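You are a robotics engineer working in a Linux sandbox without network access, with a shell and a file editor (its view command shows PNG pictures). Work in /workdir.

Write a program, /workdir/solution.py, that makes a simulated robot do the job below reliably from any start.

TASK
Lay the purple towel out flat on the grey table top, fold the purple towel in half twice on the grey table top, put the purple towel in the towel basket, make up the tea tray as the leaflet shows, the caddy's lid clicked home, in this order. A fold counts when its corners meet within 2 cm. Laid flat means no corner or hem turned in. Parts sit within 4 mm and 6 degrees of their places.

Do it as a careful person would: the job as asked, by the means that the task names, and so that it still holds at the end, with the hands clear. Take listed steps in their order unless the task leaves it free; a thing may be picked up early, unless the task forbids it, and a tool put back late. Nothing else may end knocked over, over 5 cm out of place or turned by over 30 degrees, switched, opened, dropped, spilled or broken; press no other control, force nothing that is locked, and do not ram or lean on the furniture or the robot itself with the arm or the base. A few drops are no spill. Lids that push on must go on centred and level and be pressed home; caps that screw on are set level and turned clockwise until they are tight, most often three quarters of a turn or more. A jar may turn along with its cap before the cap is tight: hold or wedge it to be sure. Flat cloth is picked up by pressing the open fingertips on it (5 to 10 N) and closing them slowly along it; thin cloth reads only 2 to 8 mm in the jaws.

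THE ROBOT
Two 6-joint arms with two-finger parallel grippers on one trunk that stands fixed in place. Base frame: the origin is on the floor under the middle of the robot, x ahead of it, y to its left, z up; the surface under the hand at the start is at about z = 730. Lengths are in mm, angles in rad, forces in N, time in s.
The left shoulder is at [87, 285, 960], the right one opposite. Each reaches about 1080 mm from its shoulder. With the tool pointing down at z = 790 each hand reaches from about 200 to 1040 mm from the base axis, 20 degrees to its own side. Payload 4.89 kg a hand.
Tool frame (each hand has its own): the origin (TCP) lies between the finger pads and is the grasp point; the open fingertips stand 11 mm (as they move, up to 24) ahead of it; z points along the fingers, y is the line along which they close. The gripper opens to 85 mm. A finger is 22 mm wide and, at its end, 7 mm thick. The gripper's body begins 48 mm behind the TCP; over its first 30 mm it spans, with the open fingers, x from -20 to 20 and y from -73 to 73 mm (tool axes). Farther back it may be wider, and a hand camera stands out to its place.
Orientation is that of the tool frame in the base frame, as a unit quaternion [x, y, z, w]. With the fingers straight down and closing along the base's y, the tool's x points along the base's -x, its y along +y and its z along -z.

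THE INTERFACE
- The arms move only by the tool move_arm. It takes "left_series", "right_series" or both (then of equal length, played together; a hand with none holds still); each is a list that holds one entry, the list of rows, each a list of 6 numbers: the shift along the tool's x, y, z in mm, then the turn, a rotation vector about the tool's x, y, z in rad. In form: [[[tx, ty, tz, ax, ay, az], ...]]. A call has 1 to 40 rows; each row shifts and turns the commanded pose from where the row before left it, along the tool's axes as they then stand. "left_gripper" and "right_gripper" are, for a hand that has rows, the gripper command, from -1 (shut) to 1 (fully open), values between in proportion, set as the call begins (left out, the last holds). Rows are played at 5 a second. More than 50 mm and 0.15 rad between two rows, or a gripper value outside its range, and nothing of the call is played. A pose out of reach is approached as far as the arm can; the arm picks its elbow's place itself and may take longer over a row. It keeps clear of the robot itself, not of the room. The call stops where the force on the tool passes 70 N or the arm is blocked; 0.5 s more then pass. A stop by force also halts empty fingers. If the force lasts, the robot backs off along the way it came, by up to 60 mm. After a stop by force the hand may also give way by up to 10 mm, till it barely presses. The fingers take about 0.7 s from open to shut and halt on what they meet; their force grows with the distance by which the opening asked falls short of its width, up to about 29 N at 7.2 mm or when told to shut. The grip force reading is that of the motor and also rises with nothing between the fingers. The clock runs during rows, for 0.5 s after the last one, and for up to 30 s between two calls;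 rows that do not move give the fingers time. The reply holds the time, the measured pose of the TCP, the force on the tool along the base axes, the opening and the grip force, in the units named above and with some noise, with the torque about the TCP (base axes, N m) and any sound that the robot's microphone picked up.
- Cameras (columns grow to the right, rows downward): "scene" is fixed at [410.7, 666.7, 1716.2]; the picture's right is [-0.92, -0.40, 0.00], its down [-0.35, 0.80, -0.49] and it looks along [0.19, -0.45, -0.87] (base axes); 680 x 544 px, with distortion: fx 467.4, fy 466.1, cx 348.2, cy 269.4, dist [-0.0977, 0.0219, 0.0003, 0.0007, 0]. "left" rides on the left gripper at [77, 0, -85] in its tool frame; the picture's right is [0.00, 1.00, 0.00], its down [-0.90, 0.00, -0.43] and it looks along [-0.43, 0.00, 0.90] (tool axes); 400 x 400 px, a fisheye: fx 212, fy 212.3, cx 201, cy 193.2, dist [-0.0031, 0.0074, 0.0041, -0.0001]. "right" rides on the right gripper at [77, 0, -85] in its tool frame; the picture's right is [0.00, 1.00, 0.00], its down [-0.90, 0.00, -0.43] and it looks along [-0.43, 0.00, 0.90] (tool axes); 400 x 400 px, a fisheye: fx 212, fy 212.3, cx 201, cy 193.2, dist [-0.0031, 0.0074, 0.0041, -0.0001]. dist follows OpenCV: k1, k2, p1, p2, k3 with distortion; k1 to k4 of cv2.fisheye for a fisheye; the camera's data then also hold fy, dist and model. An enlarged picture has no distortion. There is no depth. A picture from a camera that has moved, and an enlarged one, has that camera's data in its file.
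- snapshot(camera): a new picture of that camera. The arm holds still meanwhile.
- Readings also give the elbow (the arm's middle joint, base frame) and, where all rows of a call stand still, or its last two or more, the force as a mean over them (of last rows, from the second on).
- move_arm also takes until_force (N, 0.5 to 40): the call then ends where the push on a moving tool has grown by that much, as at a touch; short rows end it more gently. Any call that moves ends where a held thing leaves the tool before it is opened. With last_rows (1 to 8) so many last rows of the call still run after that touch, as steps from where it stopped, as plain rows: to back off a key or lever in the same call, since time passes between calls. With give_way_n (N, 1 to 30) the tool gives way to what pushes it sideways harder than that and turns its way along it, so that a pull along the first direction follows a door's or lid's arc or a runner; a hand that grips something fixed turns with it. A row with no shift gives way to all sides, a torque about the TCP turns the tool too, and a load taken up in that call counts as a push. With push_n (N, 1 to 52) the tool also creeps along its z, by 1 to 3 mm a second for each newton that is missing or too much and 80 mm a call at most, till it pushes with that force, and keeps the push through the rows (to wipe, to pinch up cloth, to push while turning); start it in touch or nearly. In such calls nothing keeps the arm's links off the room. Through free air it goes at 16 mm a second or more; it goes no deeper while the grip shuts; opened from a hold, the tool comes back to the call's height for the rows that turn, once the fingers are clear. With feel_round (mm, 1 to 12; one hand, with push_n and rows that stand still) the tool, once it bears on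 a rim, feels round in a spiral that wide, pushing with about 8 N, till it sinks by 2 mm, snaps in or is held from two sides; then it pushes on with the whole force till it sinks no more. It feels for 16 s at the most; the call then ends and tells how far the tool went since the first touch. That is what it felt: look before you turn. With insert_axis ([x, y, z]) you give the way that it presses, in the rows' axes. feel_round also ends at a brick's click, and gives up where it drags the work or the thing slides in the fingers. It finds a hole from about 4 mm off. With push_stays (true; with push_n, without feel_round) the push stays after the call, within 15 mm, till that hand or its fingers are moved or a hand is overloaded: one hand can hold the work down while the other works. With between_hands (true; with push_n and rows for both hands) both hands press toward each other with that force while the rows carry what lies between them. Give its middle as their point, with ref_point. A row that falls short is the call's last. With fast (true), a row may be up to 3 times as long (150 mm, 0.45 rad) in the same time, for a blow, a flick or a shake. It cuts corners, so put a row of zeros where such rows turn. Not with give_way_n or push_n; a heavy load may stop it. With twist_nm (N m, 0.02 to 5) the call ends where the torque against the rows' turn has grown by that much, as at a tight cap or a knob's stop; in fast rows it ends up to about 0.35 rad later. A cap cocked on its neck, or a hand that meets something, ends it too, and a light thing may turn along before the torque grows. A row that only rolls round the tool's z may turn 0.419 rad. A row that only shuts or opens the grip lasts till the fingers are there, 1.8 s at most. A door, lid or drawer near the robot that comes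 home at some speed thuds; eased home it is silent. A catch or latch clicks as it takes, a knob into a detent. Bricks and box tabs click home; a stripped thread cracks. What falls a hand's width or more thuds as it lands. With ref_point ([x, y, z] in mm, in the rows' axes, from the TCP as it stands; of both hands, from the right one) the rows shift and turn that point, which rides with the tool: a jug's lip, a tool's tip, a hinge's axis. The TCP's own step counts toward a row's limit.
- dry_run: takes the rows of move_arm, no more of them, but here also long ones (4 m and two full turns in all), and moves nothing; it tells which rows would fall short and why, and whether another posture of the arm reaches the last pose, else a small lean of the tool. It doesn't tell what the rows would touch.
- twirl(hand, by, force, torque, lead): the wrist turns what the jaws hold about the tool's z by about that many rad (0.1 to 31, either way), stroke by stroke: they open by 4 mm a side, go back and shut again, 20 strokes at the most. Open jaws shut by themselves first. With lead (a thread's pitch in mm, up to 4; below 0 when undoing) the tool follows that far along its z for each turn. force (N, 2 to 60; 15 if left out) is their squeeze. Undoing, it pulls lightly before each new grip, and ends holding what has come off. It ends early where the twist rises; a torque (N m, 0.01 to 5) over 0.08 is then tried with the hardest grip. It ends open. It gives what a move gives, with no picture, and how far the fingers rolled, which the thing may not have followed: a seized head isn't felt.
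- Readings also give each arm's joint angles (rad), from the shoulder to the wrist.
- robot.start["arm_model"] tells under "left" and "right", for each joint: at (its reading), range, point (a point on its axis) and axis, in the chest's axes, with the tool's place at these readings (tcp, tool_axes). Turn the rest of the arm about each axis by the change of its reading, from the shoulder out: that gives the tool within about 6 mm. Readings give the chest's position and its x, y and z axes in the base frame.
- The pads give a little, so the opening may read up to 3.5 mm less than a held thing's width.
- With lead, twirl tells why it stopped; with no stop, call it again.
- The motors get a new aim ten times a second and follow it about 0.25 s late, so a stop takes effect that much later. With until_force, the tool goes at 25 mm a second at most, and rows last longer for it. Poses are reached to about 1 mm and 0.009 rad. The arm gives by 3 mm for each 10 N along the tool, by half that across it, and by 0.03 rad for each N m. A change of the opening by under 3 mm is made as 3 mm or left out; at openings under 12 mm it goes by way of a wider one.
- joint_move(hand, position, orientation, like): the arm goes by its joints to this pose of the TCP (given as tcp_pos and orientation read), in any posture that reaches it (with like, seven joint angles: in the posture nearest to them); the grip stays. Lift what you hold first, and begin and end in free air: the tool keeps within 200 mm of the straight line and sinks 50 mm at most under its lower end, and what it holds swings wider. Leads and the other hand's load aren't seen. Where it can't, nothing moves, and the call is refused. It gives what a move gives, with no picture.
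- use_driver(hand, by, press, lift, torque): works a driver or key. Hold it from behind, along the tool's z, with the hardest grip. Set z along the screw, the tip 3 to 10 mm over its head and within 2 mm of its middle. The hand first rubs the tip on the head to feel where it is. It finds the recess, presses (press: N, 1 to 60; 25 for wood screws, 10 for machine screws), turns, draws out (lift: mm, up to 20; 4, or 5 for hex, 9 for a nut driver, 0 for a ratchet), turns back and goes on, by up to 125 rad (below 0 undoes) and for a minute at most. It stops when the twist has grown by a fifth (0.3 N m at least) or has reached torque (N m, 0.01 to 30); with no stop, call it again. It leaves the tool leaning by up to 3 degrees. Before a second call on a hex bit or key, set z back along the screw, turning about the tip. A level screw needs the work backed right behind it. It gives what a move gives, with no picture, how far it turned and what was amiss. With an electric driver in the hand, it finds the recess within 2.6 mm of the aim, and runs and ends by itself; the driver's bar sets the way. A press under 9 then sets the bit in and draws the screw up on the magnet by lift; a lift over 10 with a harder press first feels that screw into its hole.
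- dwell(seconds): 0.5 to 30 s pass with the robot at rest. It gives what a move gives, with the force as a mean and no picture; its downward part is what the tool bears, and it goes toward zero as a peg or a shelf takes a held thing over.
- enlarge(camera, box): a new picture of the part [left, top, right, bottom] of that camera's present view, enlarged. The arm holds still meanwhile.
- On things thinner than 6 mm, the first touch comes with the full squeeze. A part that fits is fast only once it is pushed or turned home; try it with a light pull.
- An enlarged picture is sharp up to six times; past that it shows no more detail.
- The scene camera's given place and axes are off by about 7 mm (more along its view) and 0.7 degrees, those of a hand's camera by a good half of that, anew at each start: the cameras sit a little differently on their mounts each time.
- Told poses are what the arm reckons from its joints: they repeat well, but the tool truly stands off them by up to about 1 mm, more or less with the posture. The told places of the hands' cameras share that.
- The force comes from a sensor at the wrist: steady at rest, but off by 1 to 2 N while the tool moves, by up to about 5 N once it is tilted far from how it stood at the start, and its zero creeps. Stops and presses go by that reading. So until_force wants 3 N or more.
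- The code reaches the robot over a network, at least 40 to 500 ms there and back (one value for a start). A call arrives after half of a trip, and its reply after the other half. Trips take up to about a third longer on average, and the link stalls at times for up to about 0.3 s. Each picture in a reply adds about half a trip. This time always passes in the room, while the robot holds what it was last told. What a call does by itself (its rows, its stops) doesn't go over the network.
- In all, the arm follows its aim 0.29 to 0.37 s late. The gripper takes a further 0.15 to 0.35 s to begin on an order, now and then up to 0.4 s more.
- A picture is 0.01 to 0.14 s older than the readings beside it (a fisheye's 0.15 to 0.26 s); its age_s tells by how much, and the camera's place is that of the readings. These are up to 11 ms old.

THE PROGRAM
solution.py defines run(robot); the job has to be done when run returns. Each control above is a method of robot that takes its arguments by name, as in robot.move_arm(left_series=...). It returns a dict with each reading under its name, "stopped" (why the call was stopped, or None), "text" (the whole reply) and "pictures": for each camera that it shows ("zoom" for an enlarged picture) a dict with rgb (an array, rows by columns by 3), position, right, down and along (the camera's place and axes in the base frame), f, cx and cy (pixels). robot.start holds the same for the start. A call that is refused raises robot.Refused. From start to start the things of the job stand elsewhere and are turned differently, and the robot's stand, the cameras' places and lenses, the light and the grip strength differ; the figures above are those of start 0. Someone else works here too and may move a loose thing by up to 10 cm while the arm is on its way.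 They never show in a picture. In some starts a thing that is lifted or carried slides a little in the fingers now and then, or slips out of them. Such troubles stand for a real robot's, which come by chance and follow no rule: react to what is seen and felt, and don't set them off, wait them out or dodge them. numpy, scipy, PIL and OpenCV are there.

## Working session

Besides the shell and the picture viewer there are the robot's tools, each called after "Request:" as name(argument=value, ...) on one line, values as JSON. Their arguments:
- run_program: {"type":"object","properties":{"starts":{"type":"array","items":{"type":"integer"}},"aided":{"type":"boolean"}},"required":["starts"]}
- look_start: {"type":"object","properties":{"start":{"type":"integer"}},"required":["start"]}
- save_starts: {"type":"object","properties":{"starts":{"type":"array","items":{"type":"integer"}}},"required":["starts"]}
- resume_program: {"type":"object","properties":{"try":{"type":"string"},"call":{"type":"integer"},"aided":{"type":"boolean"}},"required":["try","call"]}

Start 0 reads:
clock: 0.0
left_tcp_pos: [500.6, 371.9, 984.0]
left_orientation: [0.001, 1.0, 0.0, -0.001]
left_contact_force: [0.0, 0.0, 0.0]
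left_moment: [0.0, 0.0, 0.0]
left_grip_width: 85.2
left_grip_force: 0.1
left_joint angles: [-0.199, -0.086, 0.0, 2.068, 1.981, 1.571, -0.199]
left_elbow: [26.1, 405.9, 1383.1]
right_tcp_pos: [552.2, -96.1, 973.9]
right_orientation: [0.0, 1.0, 0.0, 0.0]
right_contact_force: [0.0, 0.0, 0.0]
right_moment: [0.0, 0.0, 0.0]
right_grip_width: 85.2
right_grip_force: 0.1
right_joint angles: [0.353, 0.271, 0.0, 1.703, 1.974, 1.571, 0.353]
right_elbow: [163.9, -374.1, 1370.0]
chest position: [0.0, 0.2, 960.1]
chest axes: [[1.0, -0.0002, 0.0], [0.0002, 1.0, 0.0], [0.0, 0.0, 1.0]]
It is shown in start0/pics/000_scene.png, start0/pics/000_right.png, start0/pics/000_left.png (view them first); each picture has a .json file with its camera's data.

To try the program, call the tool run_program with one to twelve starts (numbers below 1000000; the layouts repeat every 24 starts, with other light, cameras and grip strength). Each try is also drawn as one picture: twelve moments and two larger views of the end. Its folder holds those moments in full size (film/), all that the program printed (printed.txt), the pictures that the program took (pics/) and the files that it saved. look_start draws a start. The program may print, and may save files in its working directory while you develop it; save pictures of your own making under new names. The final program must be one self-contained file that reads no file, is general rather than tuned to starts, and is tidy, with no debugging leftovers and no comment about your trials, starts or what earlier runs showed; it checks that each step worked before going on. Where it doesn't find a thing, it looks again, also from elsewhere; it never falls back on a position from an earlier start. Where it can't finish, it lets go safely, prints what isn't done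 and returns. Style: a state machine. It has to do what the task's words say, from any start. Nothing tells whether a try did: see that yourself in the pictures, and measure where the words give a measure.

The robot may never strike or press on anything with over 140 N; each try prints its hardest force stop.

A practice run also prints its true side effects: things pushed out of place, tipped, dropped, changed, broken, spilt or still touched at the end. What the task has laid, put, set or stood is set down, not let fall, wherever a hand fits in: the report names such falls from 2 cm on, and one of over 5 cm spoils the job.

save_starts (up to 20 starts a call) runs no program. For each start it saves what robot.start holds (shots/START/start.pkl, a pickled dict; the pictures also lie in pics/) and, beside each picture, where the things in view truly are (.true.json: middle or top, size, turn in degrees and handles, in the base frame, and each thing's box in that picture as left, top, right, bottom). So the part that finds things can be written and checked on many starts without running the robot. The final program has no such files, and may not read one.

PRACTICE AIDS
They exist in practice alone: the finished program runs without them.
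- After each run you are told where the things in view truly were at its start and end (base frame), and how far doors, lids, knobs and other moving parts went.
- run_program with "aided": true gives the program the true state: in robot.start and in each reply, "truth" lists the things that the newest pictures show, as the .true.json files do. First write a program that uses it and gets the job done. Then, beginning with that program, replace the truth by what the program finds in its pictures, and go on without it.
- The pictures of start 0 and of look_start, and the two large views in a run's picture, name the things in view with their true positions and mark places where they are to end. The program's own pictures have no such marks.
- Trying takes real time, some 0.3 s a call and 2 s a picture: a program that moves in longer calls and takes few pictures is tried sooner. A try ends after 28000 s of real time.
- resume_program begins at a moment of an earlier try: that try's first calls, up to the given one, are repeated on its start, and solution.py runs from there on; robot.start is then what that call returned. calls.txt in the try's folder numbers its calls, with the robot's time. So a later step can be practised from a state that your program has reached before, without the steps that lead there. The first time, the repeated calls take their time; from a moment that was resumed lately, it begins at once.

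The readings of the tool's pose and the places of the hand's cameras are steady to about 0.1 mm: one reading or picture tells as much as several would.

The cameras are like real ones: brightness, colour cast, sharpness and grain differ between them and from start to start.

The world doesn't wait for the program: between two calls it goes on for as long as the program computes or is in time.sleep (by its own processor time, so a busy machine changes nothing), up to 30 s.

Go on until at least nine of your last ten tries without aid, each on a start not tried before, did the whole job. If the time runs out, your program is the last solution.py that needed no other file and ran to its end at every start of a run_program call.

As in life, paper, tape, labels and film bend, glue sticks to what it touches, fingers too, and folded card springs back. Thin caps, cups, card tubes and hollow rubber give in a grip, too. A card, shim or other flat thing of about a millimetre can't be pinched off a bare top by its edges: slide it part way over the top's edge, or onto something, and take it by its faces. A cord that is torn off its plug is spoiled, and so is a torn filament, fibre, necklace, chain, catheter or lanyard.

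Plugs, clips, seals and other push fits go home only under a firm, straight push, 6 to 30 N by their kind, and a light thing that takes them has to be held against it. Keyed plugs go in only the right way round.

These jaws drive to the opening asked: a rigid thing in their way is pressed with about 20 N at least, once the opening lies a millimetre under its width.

```bash
cd /workdir; ls -laR . | head -50; cat start0/pics/*.json; nproc; free -g; python3 -c "import cv2, scipy, numpy; print(cv2.__version__, scipy.__version__, numpy.__version__)"; pip list 2>/dev/null
```

```text
.:
total 16
drwxr-xr-x  4 agent agent 4096 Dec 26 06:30 .
drwxr-xr-x 22 root  root  4096 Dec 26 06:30 ..
drwxr-xr-x  2 agent agent 4096 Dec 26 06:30 pics
drwxr-xr-x  3 agent agent 4096 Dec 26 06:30 start0

./pics:
total 8
drwxr-xr-x 2 agent agent 4096 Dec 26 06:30 .
drwxr-xr-x 4 agent agent 4096 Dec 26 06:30 ..

./start0:
total 12
drwxr-xr-x 3 agent agent 4096 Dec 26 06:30 .
drwxr-xr-x 4 agent agent 4096 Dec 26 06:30 ..
drwxr-xr-x 2 agent agent 4096 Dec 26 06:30 pics

./start0/pics:
total 1040
drwxr-xr-x 2 agent agent   4096 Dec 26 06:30 .
drwxr-xr-x 3 agent agent   4096 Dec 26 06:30 ..
-rw-r--r-- 1 agent agent    269 Jan  1  1970 000_left.json
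-rw-r--r-- 1 agent agent 249429 Jan  1  1970 000_left.png
-rw-r--r-- 1 agent agent    266 Jan  1  1970 000_right.json
-rw-r--r-- 1 agent agent 257225 Jan  1  1970 000_right.png
-rw-r--r-- 1 agent agent    275 Jan  1  1970 000_scene.json
-rw-r--r-- 1 agent agent 532593 Jan  1  1970 000_scene.png
{"position": [424.3, 372.3, 1069.1], "right": [0.0012, 1.0, 0.0022], "down": [0.9034, -0.002, 0.4289], "along": [0.4289, 0.0015, -0.9034], "f": 212.0, "cx": 201.0, "cy": 193.2, "fy": 212.3, "dist": [-0.0031, 0.0074, 0.0041, -0.0001], "model": "fisheye", "age_s": 0.216}{"position": [475.1, -95.9, 1057.8], "right": [0.0008, 1.0, 0.0028], "down": [0.9028, -0.0019, 0.43], "along": [0.43, 0.0022, -0.9028], "f": 212.0, "cx": 201.0, "cy": 193.2, "fy": 212.3, "dist": [-0.0031, 0.0074, 0.0041, -0.0001], "model": "fisheye", "age_s": 0.239}{"position": [410.7, 666.7, 1716.2], "right": [-0.9176, -0.3976, 0.0], "down": [-0.3474, 0.8018, -0.4861], "along": [0.1933, -0.4461, -0.8739], "f": 467.4, "cx": 348.2, "cy": 269.4, "fy": 466.1, "dist": [-0.0977, 0.0219, 0.0003, 0.0007, 0], "model": "radial", "age_s": 0.103}2
               total        used        free      shared  buff/cache   available
Mem:               3           0           3           0           0           3
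Swap:              0           0           0
4.12.0 1.16.1 2.3.5
```

View /workdir/start0/pics/000_scene.png

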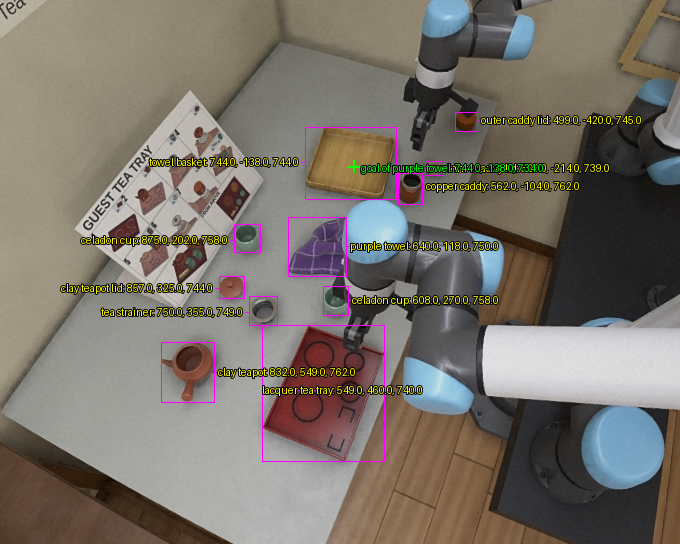

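View /workdir/start0/pics/000_left.png

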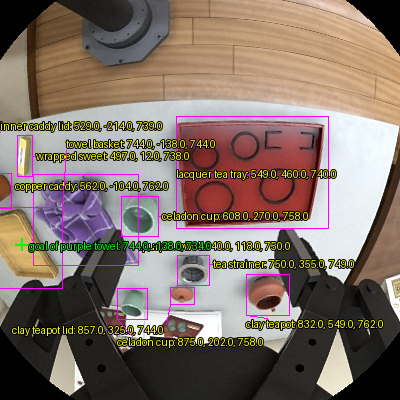

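View /workdir/start0/pics/000_right.png

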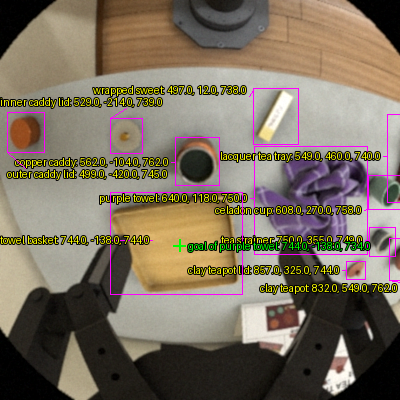

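Request:
save_starts(starts=[0,1,2,3,4,5,6,7,8,9,10,11,12,13,14,15,16,17,18,19])

```text
shots/0: start.pkl, pics/000_scene.true.json, pics/000_right.true.json, pics/000_left.true.json
shots/1: start.pkl, pics/000_scene.true.json, pics/000_right.true.json, pics/000_left.true.json
shots/2: start.pkl, pics/000_scene.true.json, pics/000_right.true.json, pics/000_left.true.json
shots/3: start.pkl, pics/000_scene.true.json, pics/000_right.true.json, pics/000_left.true.json
shots/4: start.pkl, pics/000_scene.true.json, pics/000_right.true.json, pics/000_left.true.json
shots/5: start.pkl, pics/000_scene.true.json, pics/000_right.true.json, pics/000_left.true.json
shots/6: start.pkl, pics/000_scene.true.json, pics/000_right.true.json, pics/000_left.true.json
shots/7: start.pkl, pics/000_scene.true.json, pics/000_right.true.json, pics/000_left.true.json
shots/8: start.pkl, pics/000_scene.true.json, pics/000_right.true.json, pics/000_left.true.json
shots/9: start.pkl, pics/000_scene.true.json, pics/000_right.true.json, pics/000_left.true.json
shots/10: start.pkl, pics/000_scene.true.json, pics/000_right.true.json, pics/000_left.true.json
shots/11: start.pkl, pics/000_scene.true.json, pics/000_right.true.json, pics/000_left.true.json
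shots/12: start.pkl, pics/000_scene.true.json, pics/000_right.true.json, pics/000_left.true.json
shots/13: start.pkl, pics/000_scene.true.json, pics/000_right.true.json, pics/000_left.true.json
shots/14: start.pkl, pics/000_scene.true.json, pics/000_right.true.json, pics/000_left.true.json
shots/15: start.pkl, pics/000_scene.true.json, pics/000_right.true.json, pics/000_left.true.json
shots/16: start.pkl, pics/000_scene.true.json, pics/000_right.true.json, pics/000_left.true.json
shots/17: start.pkl, pics/000_scene.true.json, pics/000_right.true.json, pics/000_left.true.json
shots/18: start.pkl, pics/000_scene.true.json, pics/000_right.true.json, pics/000_left.true.json
shots/19: start.pkl, pics/000_scene.true.json, pics/000_right.true.json, pics/000_left.true.json
```

Request:
save_starts(starts=[20,21,22,23,24,25,26,27])

```text
shots/20: start.pkl, pics/000_scene.true.json, pics/000_right.true.json, pics/000_left.true.json
shots/21: start.pkl, pics/000_scene.true.json, pics/000_right.true.json, pics/000_left.true.json
shots/22: start.pkl, pics/000_scene.true.json, pics/000_right.true.json, pics/000_left.true.json
shots/23: start.pkl, pics/000_scene.true.json, pics/000_right.true.json, pics/000_left.true.json
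shots/24: start.pkl, pics/000_scene.true.json, pics/000_right.true.json, pics/000_left.true.json
shots/25: start.pkl, pics/000_scene.true.json, pics/000_right.true.json, pics/000_left.true.json
shots/26: start.pkl, pics/000_scene.true.json, pics/000_right.true.json, pics/000_left.true.json
shots/27: start.pkl, pics/000_scene.true.json, pics/000_right.true.json, pics/000_left.true.json
```

```bash
cd /workdir; ls shots/0 shots/0/pics; cat shots/0/pics/000_scene.true.json; echo; python3 -c "
import pickle
d=pickle.load(open('shots/0/start.pkl','rb'))
for k,v in d.items():
    if k=='pictures':
        for c,p in v.items():
            print(c,{a:(b if a!='rgb' else b.shape) for a,b in p.items()})
    else: print(k,repr(v))
"
```

```text
shots/0:
pics
start.pkl

shots/0/pics:
000_left.json
000_left.png
000_left.true.json
000_right.json
000_right.png
000_right.true.json
000_scene.json
000_scene.png
000_scene.true.json
{"time_s": 0.0, "things": [{"name": "purple towel", "centre": [640.0, 118.0, 750.0], "corners": [[732.0, 73.0, 734.0], [751.0, 234.0, 737.0], [556.0, 186.0, 750.0], [617.0, -7.0, 737.0]], "top_z": 791.0, "own_corners": [[547.0, 155.0, 733.0], [594.0, 54.0, 733.0], [617.0, -7.0, 737.0], [751.0, 234.0, 737.0]], "lies_open": 0.33, "box": [288, 217, 346, 276]}, {"name": "grey table top", "top": [808.0, 120.0, 730.0], "size": [1340.0, 740.0], "yaw": -90.0}, {"name": "chaki basket", "top": [744.0, -138.0, 734.0], "size": [202.0, 202.0], "yaw": -80.0}, {"name": "lacquer tea tray", "centre": [549.0, 460.0, 740.0], "size": [240.0, 180.0, 20.0], "yaw": -88.0, "tilt": 0, "foot_top_z": [730.0, 750.0], "box": [262, 325, 384, 461]}, {"name": "clay teapot", "centre": [832.0, 549.0, 762.0], "size": [108.0, 131.0, 65.0], "yaw": -153.0, "tilt": 0, "foot_top_z": [730.0, 795.0],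 "box": [161, 342, 214, 402]}, {"name": "tea strainer", "centre": [750.0, 355.0, 749.0], "size": [63.0, 63.0, 38.0], "yaw": 81.0, "tilt": 0, "foot_top_z": [730.0, 768.0], "box": [249, 296, 277, 325]}, {"name": "clay teapot lid", "centre": [857.0, 325.0, 744.0], "size": [58.0, 58.0, 29.0], "yaw": 142.0, "tilt": 0, "foot_top_z": [730.0, 759.0], "box": [219, 276, 244, 298]}, {"name": "copper caddy", "centre": [562.0, -104.0, 762.0], "size": [58.0, 58.0, 64.0], "yaw": 134.0, "tilt": 0, "foot_top_z": [730.0, 794.0], "box": [398, 173, 422, 204]}, {"name": "inner caddy lid", "centre": [529.0, -214.0, 739.0], "size": [50.0, 50.0, 18.0], "yaw": -130.0, "tilt": 0, "foot_top_z": [730.0, 748.0], "box": [425, 161, 443, 175]}, {"name": "celadon cup", "centre": [875.0, 202.0, 758.0], "size": [56.0, 53.0, 56.0], "yaw": 117.0, "tilt": 0, "foot_top_z": [730.0, 786.0], "box": [234, 224, 260, 252]}, {"name": "celadon cup", "centre": [608.0, 270.0, 758.0], "size": [56.0, 53.0, 56.0], "yaw": -65.0, "tilt": 0, "foot_top_z": [730.0, 786.0], "box": [323, 286, 348, 315]}, {"name": "wrapped sweet", "centre": [497.0, 12.0, 738.0], "size": [80.0, 20.0, 17.0], "yaw": -25.0, "tilt": 0, "foot_top_z": [730.0, 747.0]}, {"name": "outer caddy lid", "centre": [499.0, -420.0, 745.0], "size": [58.0, 58.0, 31.0], "yaw": -76.0, "tilt": 0, "foot_top_z": [730.0, 761.0], "box": [455, 112, 477, 131]}, {"name": "towel basket", "centre": [744.0, -138.0, 744.0], "size": [210.0, 210.0, 28.0], "yaw": -80.0, "tilt": 0, "foot_top_z": [730.0, 758.0], "box": [305, 127, 396, 199]}]}
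stopped None
text 'clock: 0.0\nleft_tcp_pos: [500.6, 371.9, 984.0]\nleft_orientation: [0.001, 1.0, 0.0, -0.001]\nleft_contact_force: [0.0, 0.0, 0.0]\nleft_moment: [0.0, 0.0, 0.0]\nleft_grip_width: 85.2\nleft_grip_force: 0.1\nleft_joint angles: [-0.199, -0.086, 0.0, 2.068, 1.981, 1.571, -0.199]\nleft_elbow: [26.1, 405.9, 1383.1]\nright_tcp_pos: [552.2, -96.1, 973.9]\nright_orientation: [0.0, 1.0, 0.0, 0.0]\nright_contact_force: [0.0, 0.0, 0.0]\nright_moment: [0.0, 0.0, 0.0]\nright_grip_width: 85.2\nright_grip_force: 0.1\nright_joint angles: [0.353, 0.271, 0.0, 1.703, 1.974, 1.571, 0.353]\nright_elbow: [163.9, -374.1, 1370.0]\nchest position: [0.0, 0.2, 960.1]\nchest axes: [[1.0, -0.0002, 0.0], [0.0002, 1.0, 0.0], [0.0, 0.0, 1.0]]'
clock 0.0
left_tcp_pos [500.6, 371.9, 984.0]
left_orientation [0.001, 1.0, 0.0, -0.001]
left_contact_force [0.0, 0.0, 0.0]
left_moment [0.0, 0.0, 0.0]
left_grip_width 85.2
left_grip_force 0.1
left_joint angles [-0.199, -0.086, 0.0, 2.068, 1.981, 1.571, -0.199]
left_elbow [26.1, 405.9, 1383.1]
right_tcp_pos [552.2, -96.1, 973.9]
right_orientation [0.0, 1.0, 0.0, 0.0]
right_contact_force [0.0, 0.0, 0.0]
right_moment [0.0, 0.0, 0.0]
right_grip_width 85.2
right_grip_force 0.1
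right_joint angles [0.353, 0.271, 0.0, 1.703, 1.974, 1.571, 0.353]
right_elbow [163.9, -374.1, 1370.0]
chest position [0.0, 0.2, 960.1]
chest axes [[1.0, -0.0002, 0.0], [0.0002, 1.0, 0.0], [0.0, 0.0, 1.0]]
scene {'position': array([ 410.7,  666.7, 1716.2]), 'right': array([-0.9176, -0.3976,  0.    ]), 'down': array([-0.3474,  0.8018, -0.4861]), 'along': array([ 0.1933, -0.4461, -0.8739]), 'f': 467.4, 'cx': 348.2, 'cy': 269.4, 'fy': 466.1, 'dist': array([-0.0977,  0.0219,  0.0003,  0.0007,  0.    ]), 'model': 'radial', 'age_s': 0.103, 'rgb': (544, 680, 3)}
right {'position': array([ 475.1,  -95.9, 1057.8]), 'right': array([8.0e-04, 1.0e+00, 2.8e-03]), 'down': array([ 0.9028, -0.0019,  0.43  ]), 'along': array([ 0.43  ,  0.0022, -0.9028]), 'f': 212.0, 'cx': 201.0, 'cy': 193.2, 'fy': 212.3, 'dist': array([-0.0031,  0.0074,  0.0041, -0.0001]), 'model': 'fisheye', 'age_s': 0.239, 'rgb': (400, 400, 3)}
left {'position': array([ 424.3,  372.3, 1069.1]), 'right': array([0.0012, 1.    , 0.0022]), 'down': array([ 0.9034, -0.002 ,  0.4289]), 'along': array([ 0.4289,  0.0015, -0.9034]), 'f': 212.0, 'cx': 201.0, 'cy': 193.2, 'fy': 212.3, 'dist': array([-0.0031,  0.0074,  0.0041, -0.0001]), 'model': 'fisheye', 'age_s': 0.216, 'rgb': (400, 400, 3)}
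arm_model {'left': {'at': [-0.19844, -0.08587, 0.0, 2.06909, 1.98165, 1.57097, -0.19932], 'range': [[-2.96706, 2.96706], [-1.65806, 1.95477], [0.0, 0.0], [0.03491, 2.86234], [-1.15192, 4.76475], [-2.96706, 2.96706], [-3.05433, 3.05433]], 'point': [[60.0, 420.0, 0.0], [87.2, 284.7, 0.0], [87.2, 284.7, 0.0], [25.6, 406.0, 423.4], [377.7, 476.7, 266.3], [402.8, 352.2, 266.3], [500.7, 371.9, 166.2]], 'axis': [[0.0, 0.0, -1.0], [-0.1971, 0.9804, 0.0], [0.0, 0.0, 0.0], [-0.1971, 0.9804, 0.0], [0.1971, -0.9804, 0.0], [0.9804, 0.1971, -0.0016], [0.0016, 0.0002, 1.0]], 'slides': [False, False, False, False, False, False, False], 'tcp': [500.4, 371.9, 24.1], 'tool_axes': [[-1.0, 0.0009, 0.0016], [0.0009, 1.0, -0.0002], [-0.0016, -0.0002, -1.0]]}, 'right': {'at': [0.35273, 0.27, 0.0, 1.70414, 1.97397, 1.5708, 0.35343], 'range': [[-2.96706, 2.96706], [-1.65806, 1.95477], [0.0, 0.0], [0.03491, 2.86234], [-1.15192, 4.76475], [-2.96706, 2.96706], [-3.05433, 3.05433]], 'point': [[60.0, -420.0, 0.0], [12.3, -290.5, 0.0], [12.3, -290.5, 0.0], [164.0, -374.3, 409.6], [502.3, -249.7, 255.8], [458.4, -130.5, 255.8], [552.3, -96.0, 155.7]], 'axis': [[0.0, 0.0, 1.0], [-0.3455, 0.9384, 0.0], [0.0, 0.0, 0.0], [-0.3455, 0.9384, 0.0], [0.3455, -0.9384, 0.0], [-0.9384, -0.3455, 0.0002], [-0.0002, 0.0, -1.0]], 'slides': [False, False, False, False, False, False, False], 'tcp': [552.2, -96.0, 13.7], 'tool_axes': [[-1.0, 0.0006, 0.0002], [0.0006, 1.0, 0.0], [-0.0002, 0.0, -1.0]]}}
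```

```bash
cd /workdir; mkdir -p tmp; cat > tmp/mont.py <<'E'
import pickle,numpy as np,cv2
for g in range(0,24,6):
    ims=[]
    for s in range(g,g+6):
        d=pickle.load(open(f'shots/{s}/start.pkl','rb'))
        im=d['pictures']['scene']['rgb'].copy()
        cv2.putText(im,str(s),(10,40),0,1.2,(255,255,0),2)
        ims.append(im)
    m=np.vstack([np.hstack(ims[:3]),np.hstack(ims[3:])])
    cv2.imwrite(f'tmp/m{g}.png',m[...,::-1])
E
python3 tmp/mont.py
python3 - <<'E'
import json,pickle
for s in range(28):
    t=json.load(open(f'/workdir/shots/{s}/pics/000_scene.true.json'))['things']
    d=pickle.load(open(f'/workdir/shots/{s}/start.pkl','rb'))
    print(s,d['left_tcp_pos'],d['right_tcp_pos'],d['pictures']['scene']['position'],d['chest position'])
    print('   ','; '.join(f"{x['name'].split()[-2][:5]} {x['name'].split()[-1][:5]} {[int(v) for v in x.get('centre',x.get('top'))[:2]]} {[int(v) for v in x.get('size',[])]} {x.get('yaw','')} {x.get('lies_open','')}" for x in t if x['name']!='chaki basket'))
E
```

```text
0 [500.6, 371.9, 984.0] [552.2, -96.1, 973.9] [ 410.7  666.7 1716.2] [0.0, 0.2, 960.1]
    purpl towel [640, 118] []  0.33; table top [808, 120] [1340, 740] -90.0 ; tea tray [549, 460] [240, 180, 20] -88.0 ; clay teapo [832, 549] [108, 131, 65] -153.0 ; tea strai [750, 355] [63, 63, 38] 81.0 ; teapo lid [857, 325] [58, 58, 29] 142.0 ; coppe caddy [562, -104] [58, 58, 64] 134.0 ; caddy lid [529, -214] [50, 50, 18] -130.0 ; celad cup [875, 202] [56, 53, 56] 117.0 ; celad cup [608, 270] [56, 53, 56] -65.0 ; wrapp sweet [497, 12] [80, 20, 17] -25.0 ; caddy lid [499, -420] [58, 58, 31] -76.0 ; towel baske [744, -138] [210, 210, 28] -80.0 
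1 [709.7, 252.6, 1000.7] [543.0, -240.7, 1050.2] [ 470.8 -154.9 1895.2] [-0.1, 0.2, 960.0]
    purpl towel [680, -80] []  0.34; table top [858, -80] [1340, 740] -90.0 ; tea tray [635, 355] [240, 180, 20] -172.0 ; clay teapo [926, 285] [108, 131, 65] 130.0 ; tea strai [738, 75] [63, 63, 38] -173.0 ; teapo lid [863, 0] [58, 58, 29] 35.0 ; coppe caddy [607, -211] [58, 58, 64] 167.0 ; caddy lid [725, -278] [50, 50, 18] -132.0 ; celad cup [649, 92] [56, 53, 56] -55.0 ; celad cup [551, -82] [56, 53, 56] 67.0 ; wrapp sweet [816, -175] [80, 20, 17] -12.0 ; caddy lid [561, -444] [58, 58, 31] -115.0 ; towel baske [764, -460] [210, 210, 28] -91.0 
2 [640.3, 167.1, 1039.4] [594.4, -364.5, 1025.6] [ 113.6 1290.  1819.5] [-0.0, 0.2, 960.1]
    purpl towel [653, -30] []  0.31; table top [808, -80] [1340, 740] -90.0 ; tea tray [568, 216] [240, 180, 20] -77.0 ; clay teapo [835, 325] [108, 131, 65] 38.0 ; tea strai [742, 176] [63, 63, 38] -90.0 ; teapo lid [878, 175] [58, 58, 29] -175.0 ; coppe caddy [514, -300] [58, 58, 64] 29.0 ; caddy lid [501, -606] [50, 50, 18] 164.0 ; celad cup [830, -12] [56, 53, 56] -121.0 ; celad cup [548, -204] [56, 53, 56] 43.0 ; wrapp sweet [886, -197] [80, 20, 17] 127.0 ; caddy lid [471, -508] [58, 58, 31] -155.0 ; towel baske [713, -440] [210, 210, 28] -77.0 
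3 [566.8, 380.1, 1013.9] [536.4, -162.0, 1067.4] [ 506.5  537.4 1706.5] [-0.0, -0.1, 960.0]
    purpl towel [730, 70] []  0.34; table top [908, 70] [1340, 740] -90.0 ; tea tray [662, 348] [240, 180, 20] -86.0 ; clay teapo [867, 432] [108, 131, 65] 80.0 ; tea strai [815, 268] [63, 63, 38] -4.0 ; teapo lid [914, 292] [58, 58, 29] 158.0 ; coppe caddy [580, 45] [58, 58, 64] -122.0 ; caddy lid [687, -526] [50, 50, 18] -52.0 ; celad cup [928, 49] [56, 53, 56] 124.0 ; celad cup [905, 168] [56, 53, 56] -113.0 ; wrapp sweet [936, -92] [80, 20, 17] -151.0 ; caddy lid [595, -249] [58, 58, 31] 26.0 ; towel baske [800, -264] [210, 210, 28] -101.0 
4 [612.1, 365.0, 1047.8] [542.2, -141.1, 1071.1] [ 453.1 -571.6 1688.1] [-0.1, 0.0, 960.0]
    purpl towel [727, 30] []  0.31; table top [908, 20] [1340, 740] -90.0 ; tea tray [665, 364] [240, 180, 20] -99.0 ; clay teapo [925, 502] [108, 131, 65] 129.0 ; tea strai [861, 266] [63, 63, 38] -153.0 ; teapo lid [979, 253] [58, 58, 29] -86.0 ; coppe caddy [621, -169] [58, 58, 64] -172.0 ; caddy lid [704, -169] [50, 50, 18] 53.0 ; celad cup [958, 116] [56, 53, 56] 9.0 ; celad cup [748, 158] [56, 53, 56] 132.0 ; wrapp sweet [931, -117] [80, 20, 17] -109.0 ; caddy lid [656, -343] [58, 58, 31] 53.0 
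5 [559.6, 447.9, 1044.2] [553.6, -87.4, 969.4] [ 501.3  835.8 1681.4] [0.0, 0.0, 960.2]
    purpl towel [680, 120] []  0.34; table top [858, 120] [1340, 740] -90.0 ; tea tray [612, 374] [240, 180, 20] -92.0 ; clay teapo [859, 638] [108, 131, 65] 64.0 ; tea strai [826, 364] [63, 63, 38] -171.0 ; teapo lid [963, 334] [58, 58, 29] -67.0 ; coppe caddy [529, 126] [58, 58, 64] 177.0 ; caddy lid [655, -427] [50, 50, 18] -49.0 ; celad cup [859, 188] [56, 53, 56] -134.0 ; celad cup [827, -37] [56, 53, 56] -90.0 ; wrapp sweet [934, -19] [80, 20, 17] -120.0 ; caddy lid [529, -366] [58, 58, 31] 4.0 ; towel baske [638, -170] [210, 210, 28] -66.0 
6 [539.7, 151.5, 1057.9] [655.0, -331.4, 1026.4] [ 118.4 1189.5 2029.3] [0.1, -0.0, 960.0]
    purpl towel [655, -44] []  0.31; table top [808, -30] [1340, 740] -90.0 ; tea tray [594, 337] [240, 180, 20] -87.0 ; clay teapo [942, 362] [108, 131, 65] -48.0 ; tea strai [646, 116] [63, 63, 38] -102.0 ; teapo lid [741, 134] [58, 58, 29] -170.0 ; coppe caddy [549, -233] [58, 58, 64] 161.0 ; caddy lid [512, -121] [50, 50, 18] 167.0 ; celad cup [820, -59] [56, 53, 56] -90.0 ; celad cup [875, 133] [56, 53, 56] -70.0 ; wrapp sweet [773, -175] [80, 20, 17] -26.0 ; caddy lid [610, -576] [58, 58, 31] -4.0 ; towel baske [762, -380] [210, 210, 28] -113.0 
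7 [536.8, 159.2, 1025.8] [650.9, -413.6, 978.2] [ 415.2  649.3 2020.2] [-0.0, -0.0, 960.0]
    purpl towel [725, -16] []  0.35; table top [908, -80] [1340, 740] -90.0 ; tea tray [657, 296] [240, 180, 20] -93.0 ; clay teapo [991, 361] [108, 131, 65] -144.0 ; tea strai [844, 234] [63, 63, 38] -160.0 ; teapo lid [922, -6] [58, 58, 29] 21.0 ; coppe caddy [690, -417] [58, 58, 64] -128.0 ; caddy lid [719, -273] [50, 50, 18] 11.0 ; celad cup [960, -103] [56, 53, 56] 55.0 ; celad cup [804, 102] [56, 53, 56] 168.0 ; wrapp sweet [846, -214] [80, 20, 17] 0.0 ; caddy lid [683, -626] [58, 58, 31] -118.0 ; towel baske [898, -437] [210, 210, 28] -94.0 
8 [714.4, 262.3, 999.2] [637.8, -279.7, 1040.0] [  71.6  644.2 1409.6] [0.2, -0.2, 960.1]
    purpl towel [730, 20] []  0.34; table top [908, 20] [1340, 740] -90.0 ; tea tray [712, 387] [240, 180, 20] -96.0 ; clay teapo [914, 480] [108, 131, 65] 64.0 ; tea strai [637, 202] [63, 63, 38] -16.0 ; teapo lid [950, 179] [58, 58, 29] 106.0 ; coppe caddy [647, -151] [58, 58, 64] 98.0 ; caddy lid [584, -251] [50, 50, 18] 47.0 ; celad cup [846, -150] [56, 53, 56] -77.0 ; celad cup [850, 197] [56, 53, 56] 43.0 ; wrapp sweet [973, -100] [80, 20, 17] -76.0 ; caddy lid [635, -414] [58, 58, 31] 83.0 ; towel baske [809, -381] [210, 210, 28] 79.0 
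9 [538.8, 389.7, 1032.5] [554.0, -85.1, 994.9] [ 209.7 1257.3 2167.6] [-0.1, -0.0, 959.9]
    purpl towel [680, 120] []  0.34; tea tray [625, 459] [240, 180, 20] -83.0 ; clay teapo [970, 496] [108, 131, 65] -78.0 ; tea strai [640, 246] [63, 63, 38] 113.0 ; teapo lid [843, 357] [58, 58, 29] 6.0 ; coppe caddy [534, 37] [58, 58, 64] -64.0 ; caddy lid [621, -279] [50, 50, 18] 130.0 ; celad cup [854, 181] [56, 53, 56] 143.0 ; celad cup [903, 51] [56, 53, 56] 21.0 ; wrapp sweet [912, -47] [80, 20, 17] -76.0 ; caddy lid [538, -297] [58, 58, 31] -175.0 ; towel baske [816, -243] [210, 210, 28] 87.0 
10 [674.0, 422.9, 1004.2] [578.7, -195.0, 966.2] [ 537.3 -553.3 1756.2] [0.1, -0.1, 960.1]
    purpl towel [700, 85] []  0.34; table top [908, 20] [1340, 740] -90.0 ; tea tray [652, 333] [240, 180, 20] -91.0 ; clay teapo [860, 522] [108, 131, 65] -168.0 ; tea strai [808, 301] [63, 63, 38] 18.0 ; teapo lid [920, 47] [58, 58, 29] -90.0 ; coppe caddy [594, -56] [58, 58, 64] 38.0 ; caddy lid [624, -241] [50, 50, 18] 102.0 ; celad cup [904, 247] [56, 53, 56] 77.0 ; celad cup [897, -60] [56, 53, 56] -66.0 ; wrapp sweet [990, -39] [80, 20, 17] 91.0 ; caddy lid [629, -426] [58, 58, 31] -175.0 ; towel baske [827, -322] [210, 210, 28] -135.0 
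11 [615.9, 286.7, 1009.7] [537.9, -158.2, 1002.9] [ 541.2  981.1 1470.5] [0.0, -0.0, 960.0]
    purpl towel [677, 103] []  0.3; table top [858, 70] [1340, 740] -90.0 ; tea tray [592, 385] [240, 180, 20] -86.0 ; clay teapo [872, 538] [108, 131, 65] -57.0 ; tea strai [766, 276] [63, 63, 38] 154.0 ; teapo lid [1007, 343] [58, 58, 29] -160.0 ; coppe caddy [626, -244] [58, 58, 64] -100.0 ; caddy lid [547, -65] [50, 50, 18] 173.0 ; celad cup [880, 266] [56, 53, 56] 133.0 ; celad cup [956, -73] [56, 53, 56] -175.0 ; wrapp sweet [712, -97] [80, 20, 17] 135.0 ; caddy lid [644, -391] [58, 58, 31] 56.0 ; towel baske [852, -290] [210, 210, 28] 67.0 
12 [515.4, 220.6, 1062.4] [528.8, -185.3, 1009.5] [ 536.7  670.5 1577.5] [0.1, 0.1, 960.1]
    purpl towel [625, 20] []  0.34; table top [858, -30] [1340, 740] -90.0 ; tea tray [600, 270] [240, 180, 20] -94.0 ; clay teapo [902, 382] [108, 131, 65] -170.0 ; tea strai [782, 182] [63, 63, 38] 176.0 ; teapo lid [903, 159] [58, 58, 29] -88.0 ; coppe caddy [553, -242] [58, 58, 64] -40.0 ; caddy lid [604, -373] [50, 50, 18] -38.0 ; celad cup [856, 14] [56, 53, 56] 114.0 ; celad cup [901, -127] [56, 53, 56] 179.0 ; wrapp sweet [758, -218] [80, 20, 17] -4.0 ; caddy lid [585, -529] [58, 58, 31] 78.0 ; towel baske [779, -388] [210, 210, 28] -93.0 
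13 [520.1, 208.6, 985.8] [515.2, -222.0, 1043.5] [ 445.3  756.6 1512.1] [0.1, 0.0, 960.0]
    purpl towel [667, 43] []  0.33; table top [858, -30] [1340, 740] -90.0 ; tea tray [610, 300] [240, 180, 20] -100.0 ; clay teapo [928, 424] [108, 131, 65] -177.0 ; tea strai [784, 221] [63, 63, 38] 95.0 ; teapo lid [903, 271] [58, 58, 29] -76.0 ; coppe caddy [568, -224] [58, 58, 64] 77.0 ; caddy lid [588, -421] [50, 50, 18] -154.0 ; celad cup [894, 0] [56, 53, 56] -154.0 ; celad cup [872, 127] [56, 53, 56] -162.0 ; wrapp sweet [852, -96] [80, 20, 17] 122.0 ; caddy lid [703, -507] [58, 58, 31] -84.0 ; towel baske [757, -280] [210, 210, 28] -173.0 
14 [648.6, 324.6, 1036.3] [589.2, -180.9, 980.7] [ 464.2  142.3 1878.6] [0.1, 0.1, 959.8]
    purpl towel [680, 20] []  0.34; table top [858, 20] [1340, 740] -90.0 ; tea tray [647, 299] [240, 180, 20] -86.0 ; clay teapo [944, 431] [108, 131, 65] -94.0 ; tea strai [902, 167] [63, 63, 38] 145.0 ; teapo lid [855, 299] [58, 58, 29] 172.0 ; coppe caddy [566, -146] [58, 58, 64] 71.0 ; caddy lid [540, -314] [50, 50, 18] -115.0 ; celad cup [806, 211] [56, 53, 56] -98.0 ; celad cup [841, -89] [56, 53, 56] -130.0 ; wrapp sweet [896, 46] [80, 20, 17] -79.0 ; caddy lid [559, -481] [58, 58, 31] -51.0 ; towel baske [732, -281] [210, 210, 28] -94.0 
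15 [507.8, 237.7, 1071.4] [569.2, -302.0, 989.7] [ 549.7 -577.9 1728.7] [-0.0, -0.0, 959.9]
    purpl towel [630, -30] []  0.34; table top [808, -30] [1340, 740] -90.0 ; tea tray [559, 310] [240, 180, 20] -99.0 ; clay teapo [817, 458] [108, 131, 65] -179.0 ; tea strai [835, 76] [63, 63, 38] 29.0 ; teapo lid [963, 244] [58, 58, 29] 16.0 ; coppe caddy [452, -132] [58, 58, 64] -86.0 ; caddy lid [554, -203] [50, 50, 18] 149.0 ; celad cup [612, 122] [56, 53, 56] 31.0 ; celad cup [790, 244] [56, 53, 56] 21.0 ; wrapp sweet [664, -198] [80, 20, 17] -19.0 ; caddy lid [563, -485] [58, 58, 31] -133.0 ; towel baske [734, -364] [210, 210, 28] -86.0 
16 [550.4, 357.0, 973.1] [544.9, -131.9, 986.2] [ 560.6 -518.3 1717.3] [-0.1, -0.1, 960.1]
    purpl towel [730, 70] []  0.34; table top [908, 70] [1340, 740] -90.0 ; tea tray [694, 457] [240, 180, 20] -103.0 ; clay teapo [991, 541] [108, 131, 65] 178.0 ; tea strai [912, 262] [63, 63, 38] -177.0 ; teapo lid [1065, 277] [58, 58, 29] -20.0 ; coppe caddy [659, -288] [58, 58, 64] -125.0 ; caddy lid [588, 97] [50, 50, 18] -56.0 ; celad cup [906, 115] [56, 53, 56] -178.0 ; celad cup [813, 251] [56, 53, 56] 174.0 ; wrapp sweet [954, 16] [80, 20, 17] -71.0 ; caddy lid [657, -427] [58, 58, 31] 70.0 ; towel baske [832, -266] [210, 210, 28] 176.0 
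17 [602.7, 446.4, 1013.0] [526.8, -192.1, 1033.1] [ 440.7  621.6 1749.1] [0.1, -0.1, 960.0]
    purpl towel [683, 85] []  0.35; table top [858, 70] [1340, 740] -90.0 ; tea tray [611, 453] [240, 180, 20] 100.0 ; clay teapo [924, 448] [108, 131, 65] -174.0 ; tea strai [935, -36] [63, 63, 38] -124.0 ; teapo lid [881, 242] [58, 58, 29] 150.0 ; coppe caddy [567, -113] [58, 58, 64] -172.0 ; caddy lid [816, -57] [50, 50, 18] 71.0 ; celad cup [782, 365] [56, 53, 56] 133.0 ; celad cup [675, 196] [56, 53, 56] 58.0 ; wrapp sweet [920, 155] [80, 20, 17] -9.0 ; caddy lid [543, -296] [58, 58, 31] -83.0 ; towel baske [756, -315] [210, 210, 28] -68.0 
18 [665.3, 278.8, 1067.8] [699.4, -261.0, 1015.3] [ 257.3  254.3 2191.1] [0.1, -0.1, 959.9]Traceback (most recent call last):
  File "<stdin>", line 6, in <module>
  File "<stdin>", line 6, in <genexpr>
IndexError: list index out of range
```

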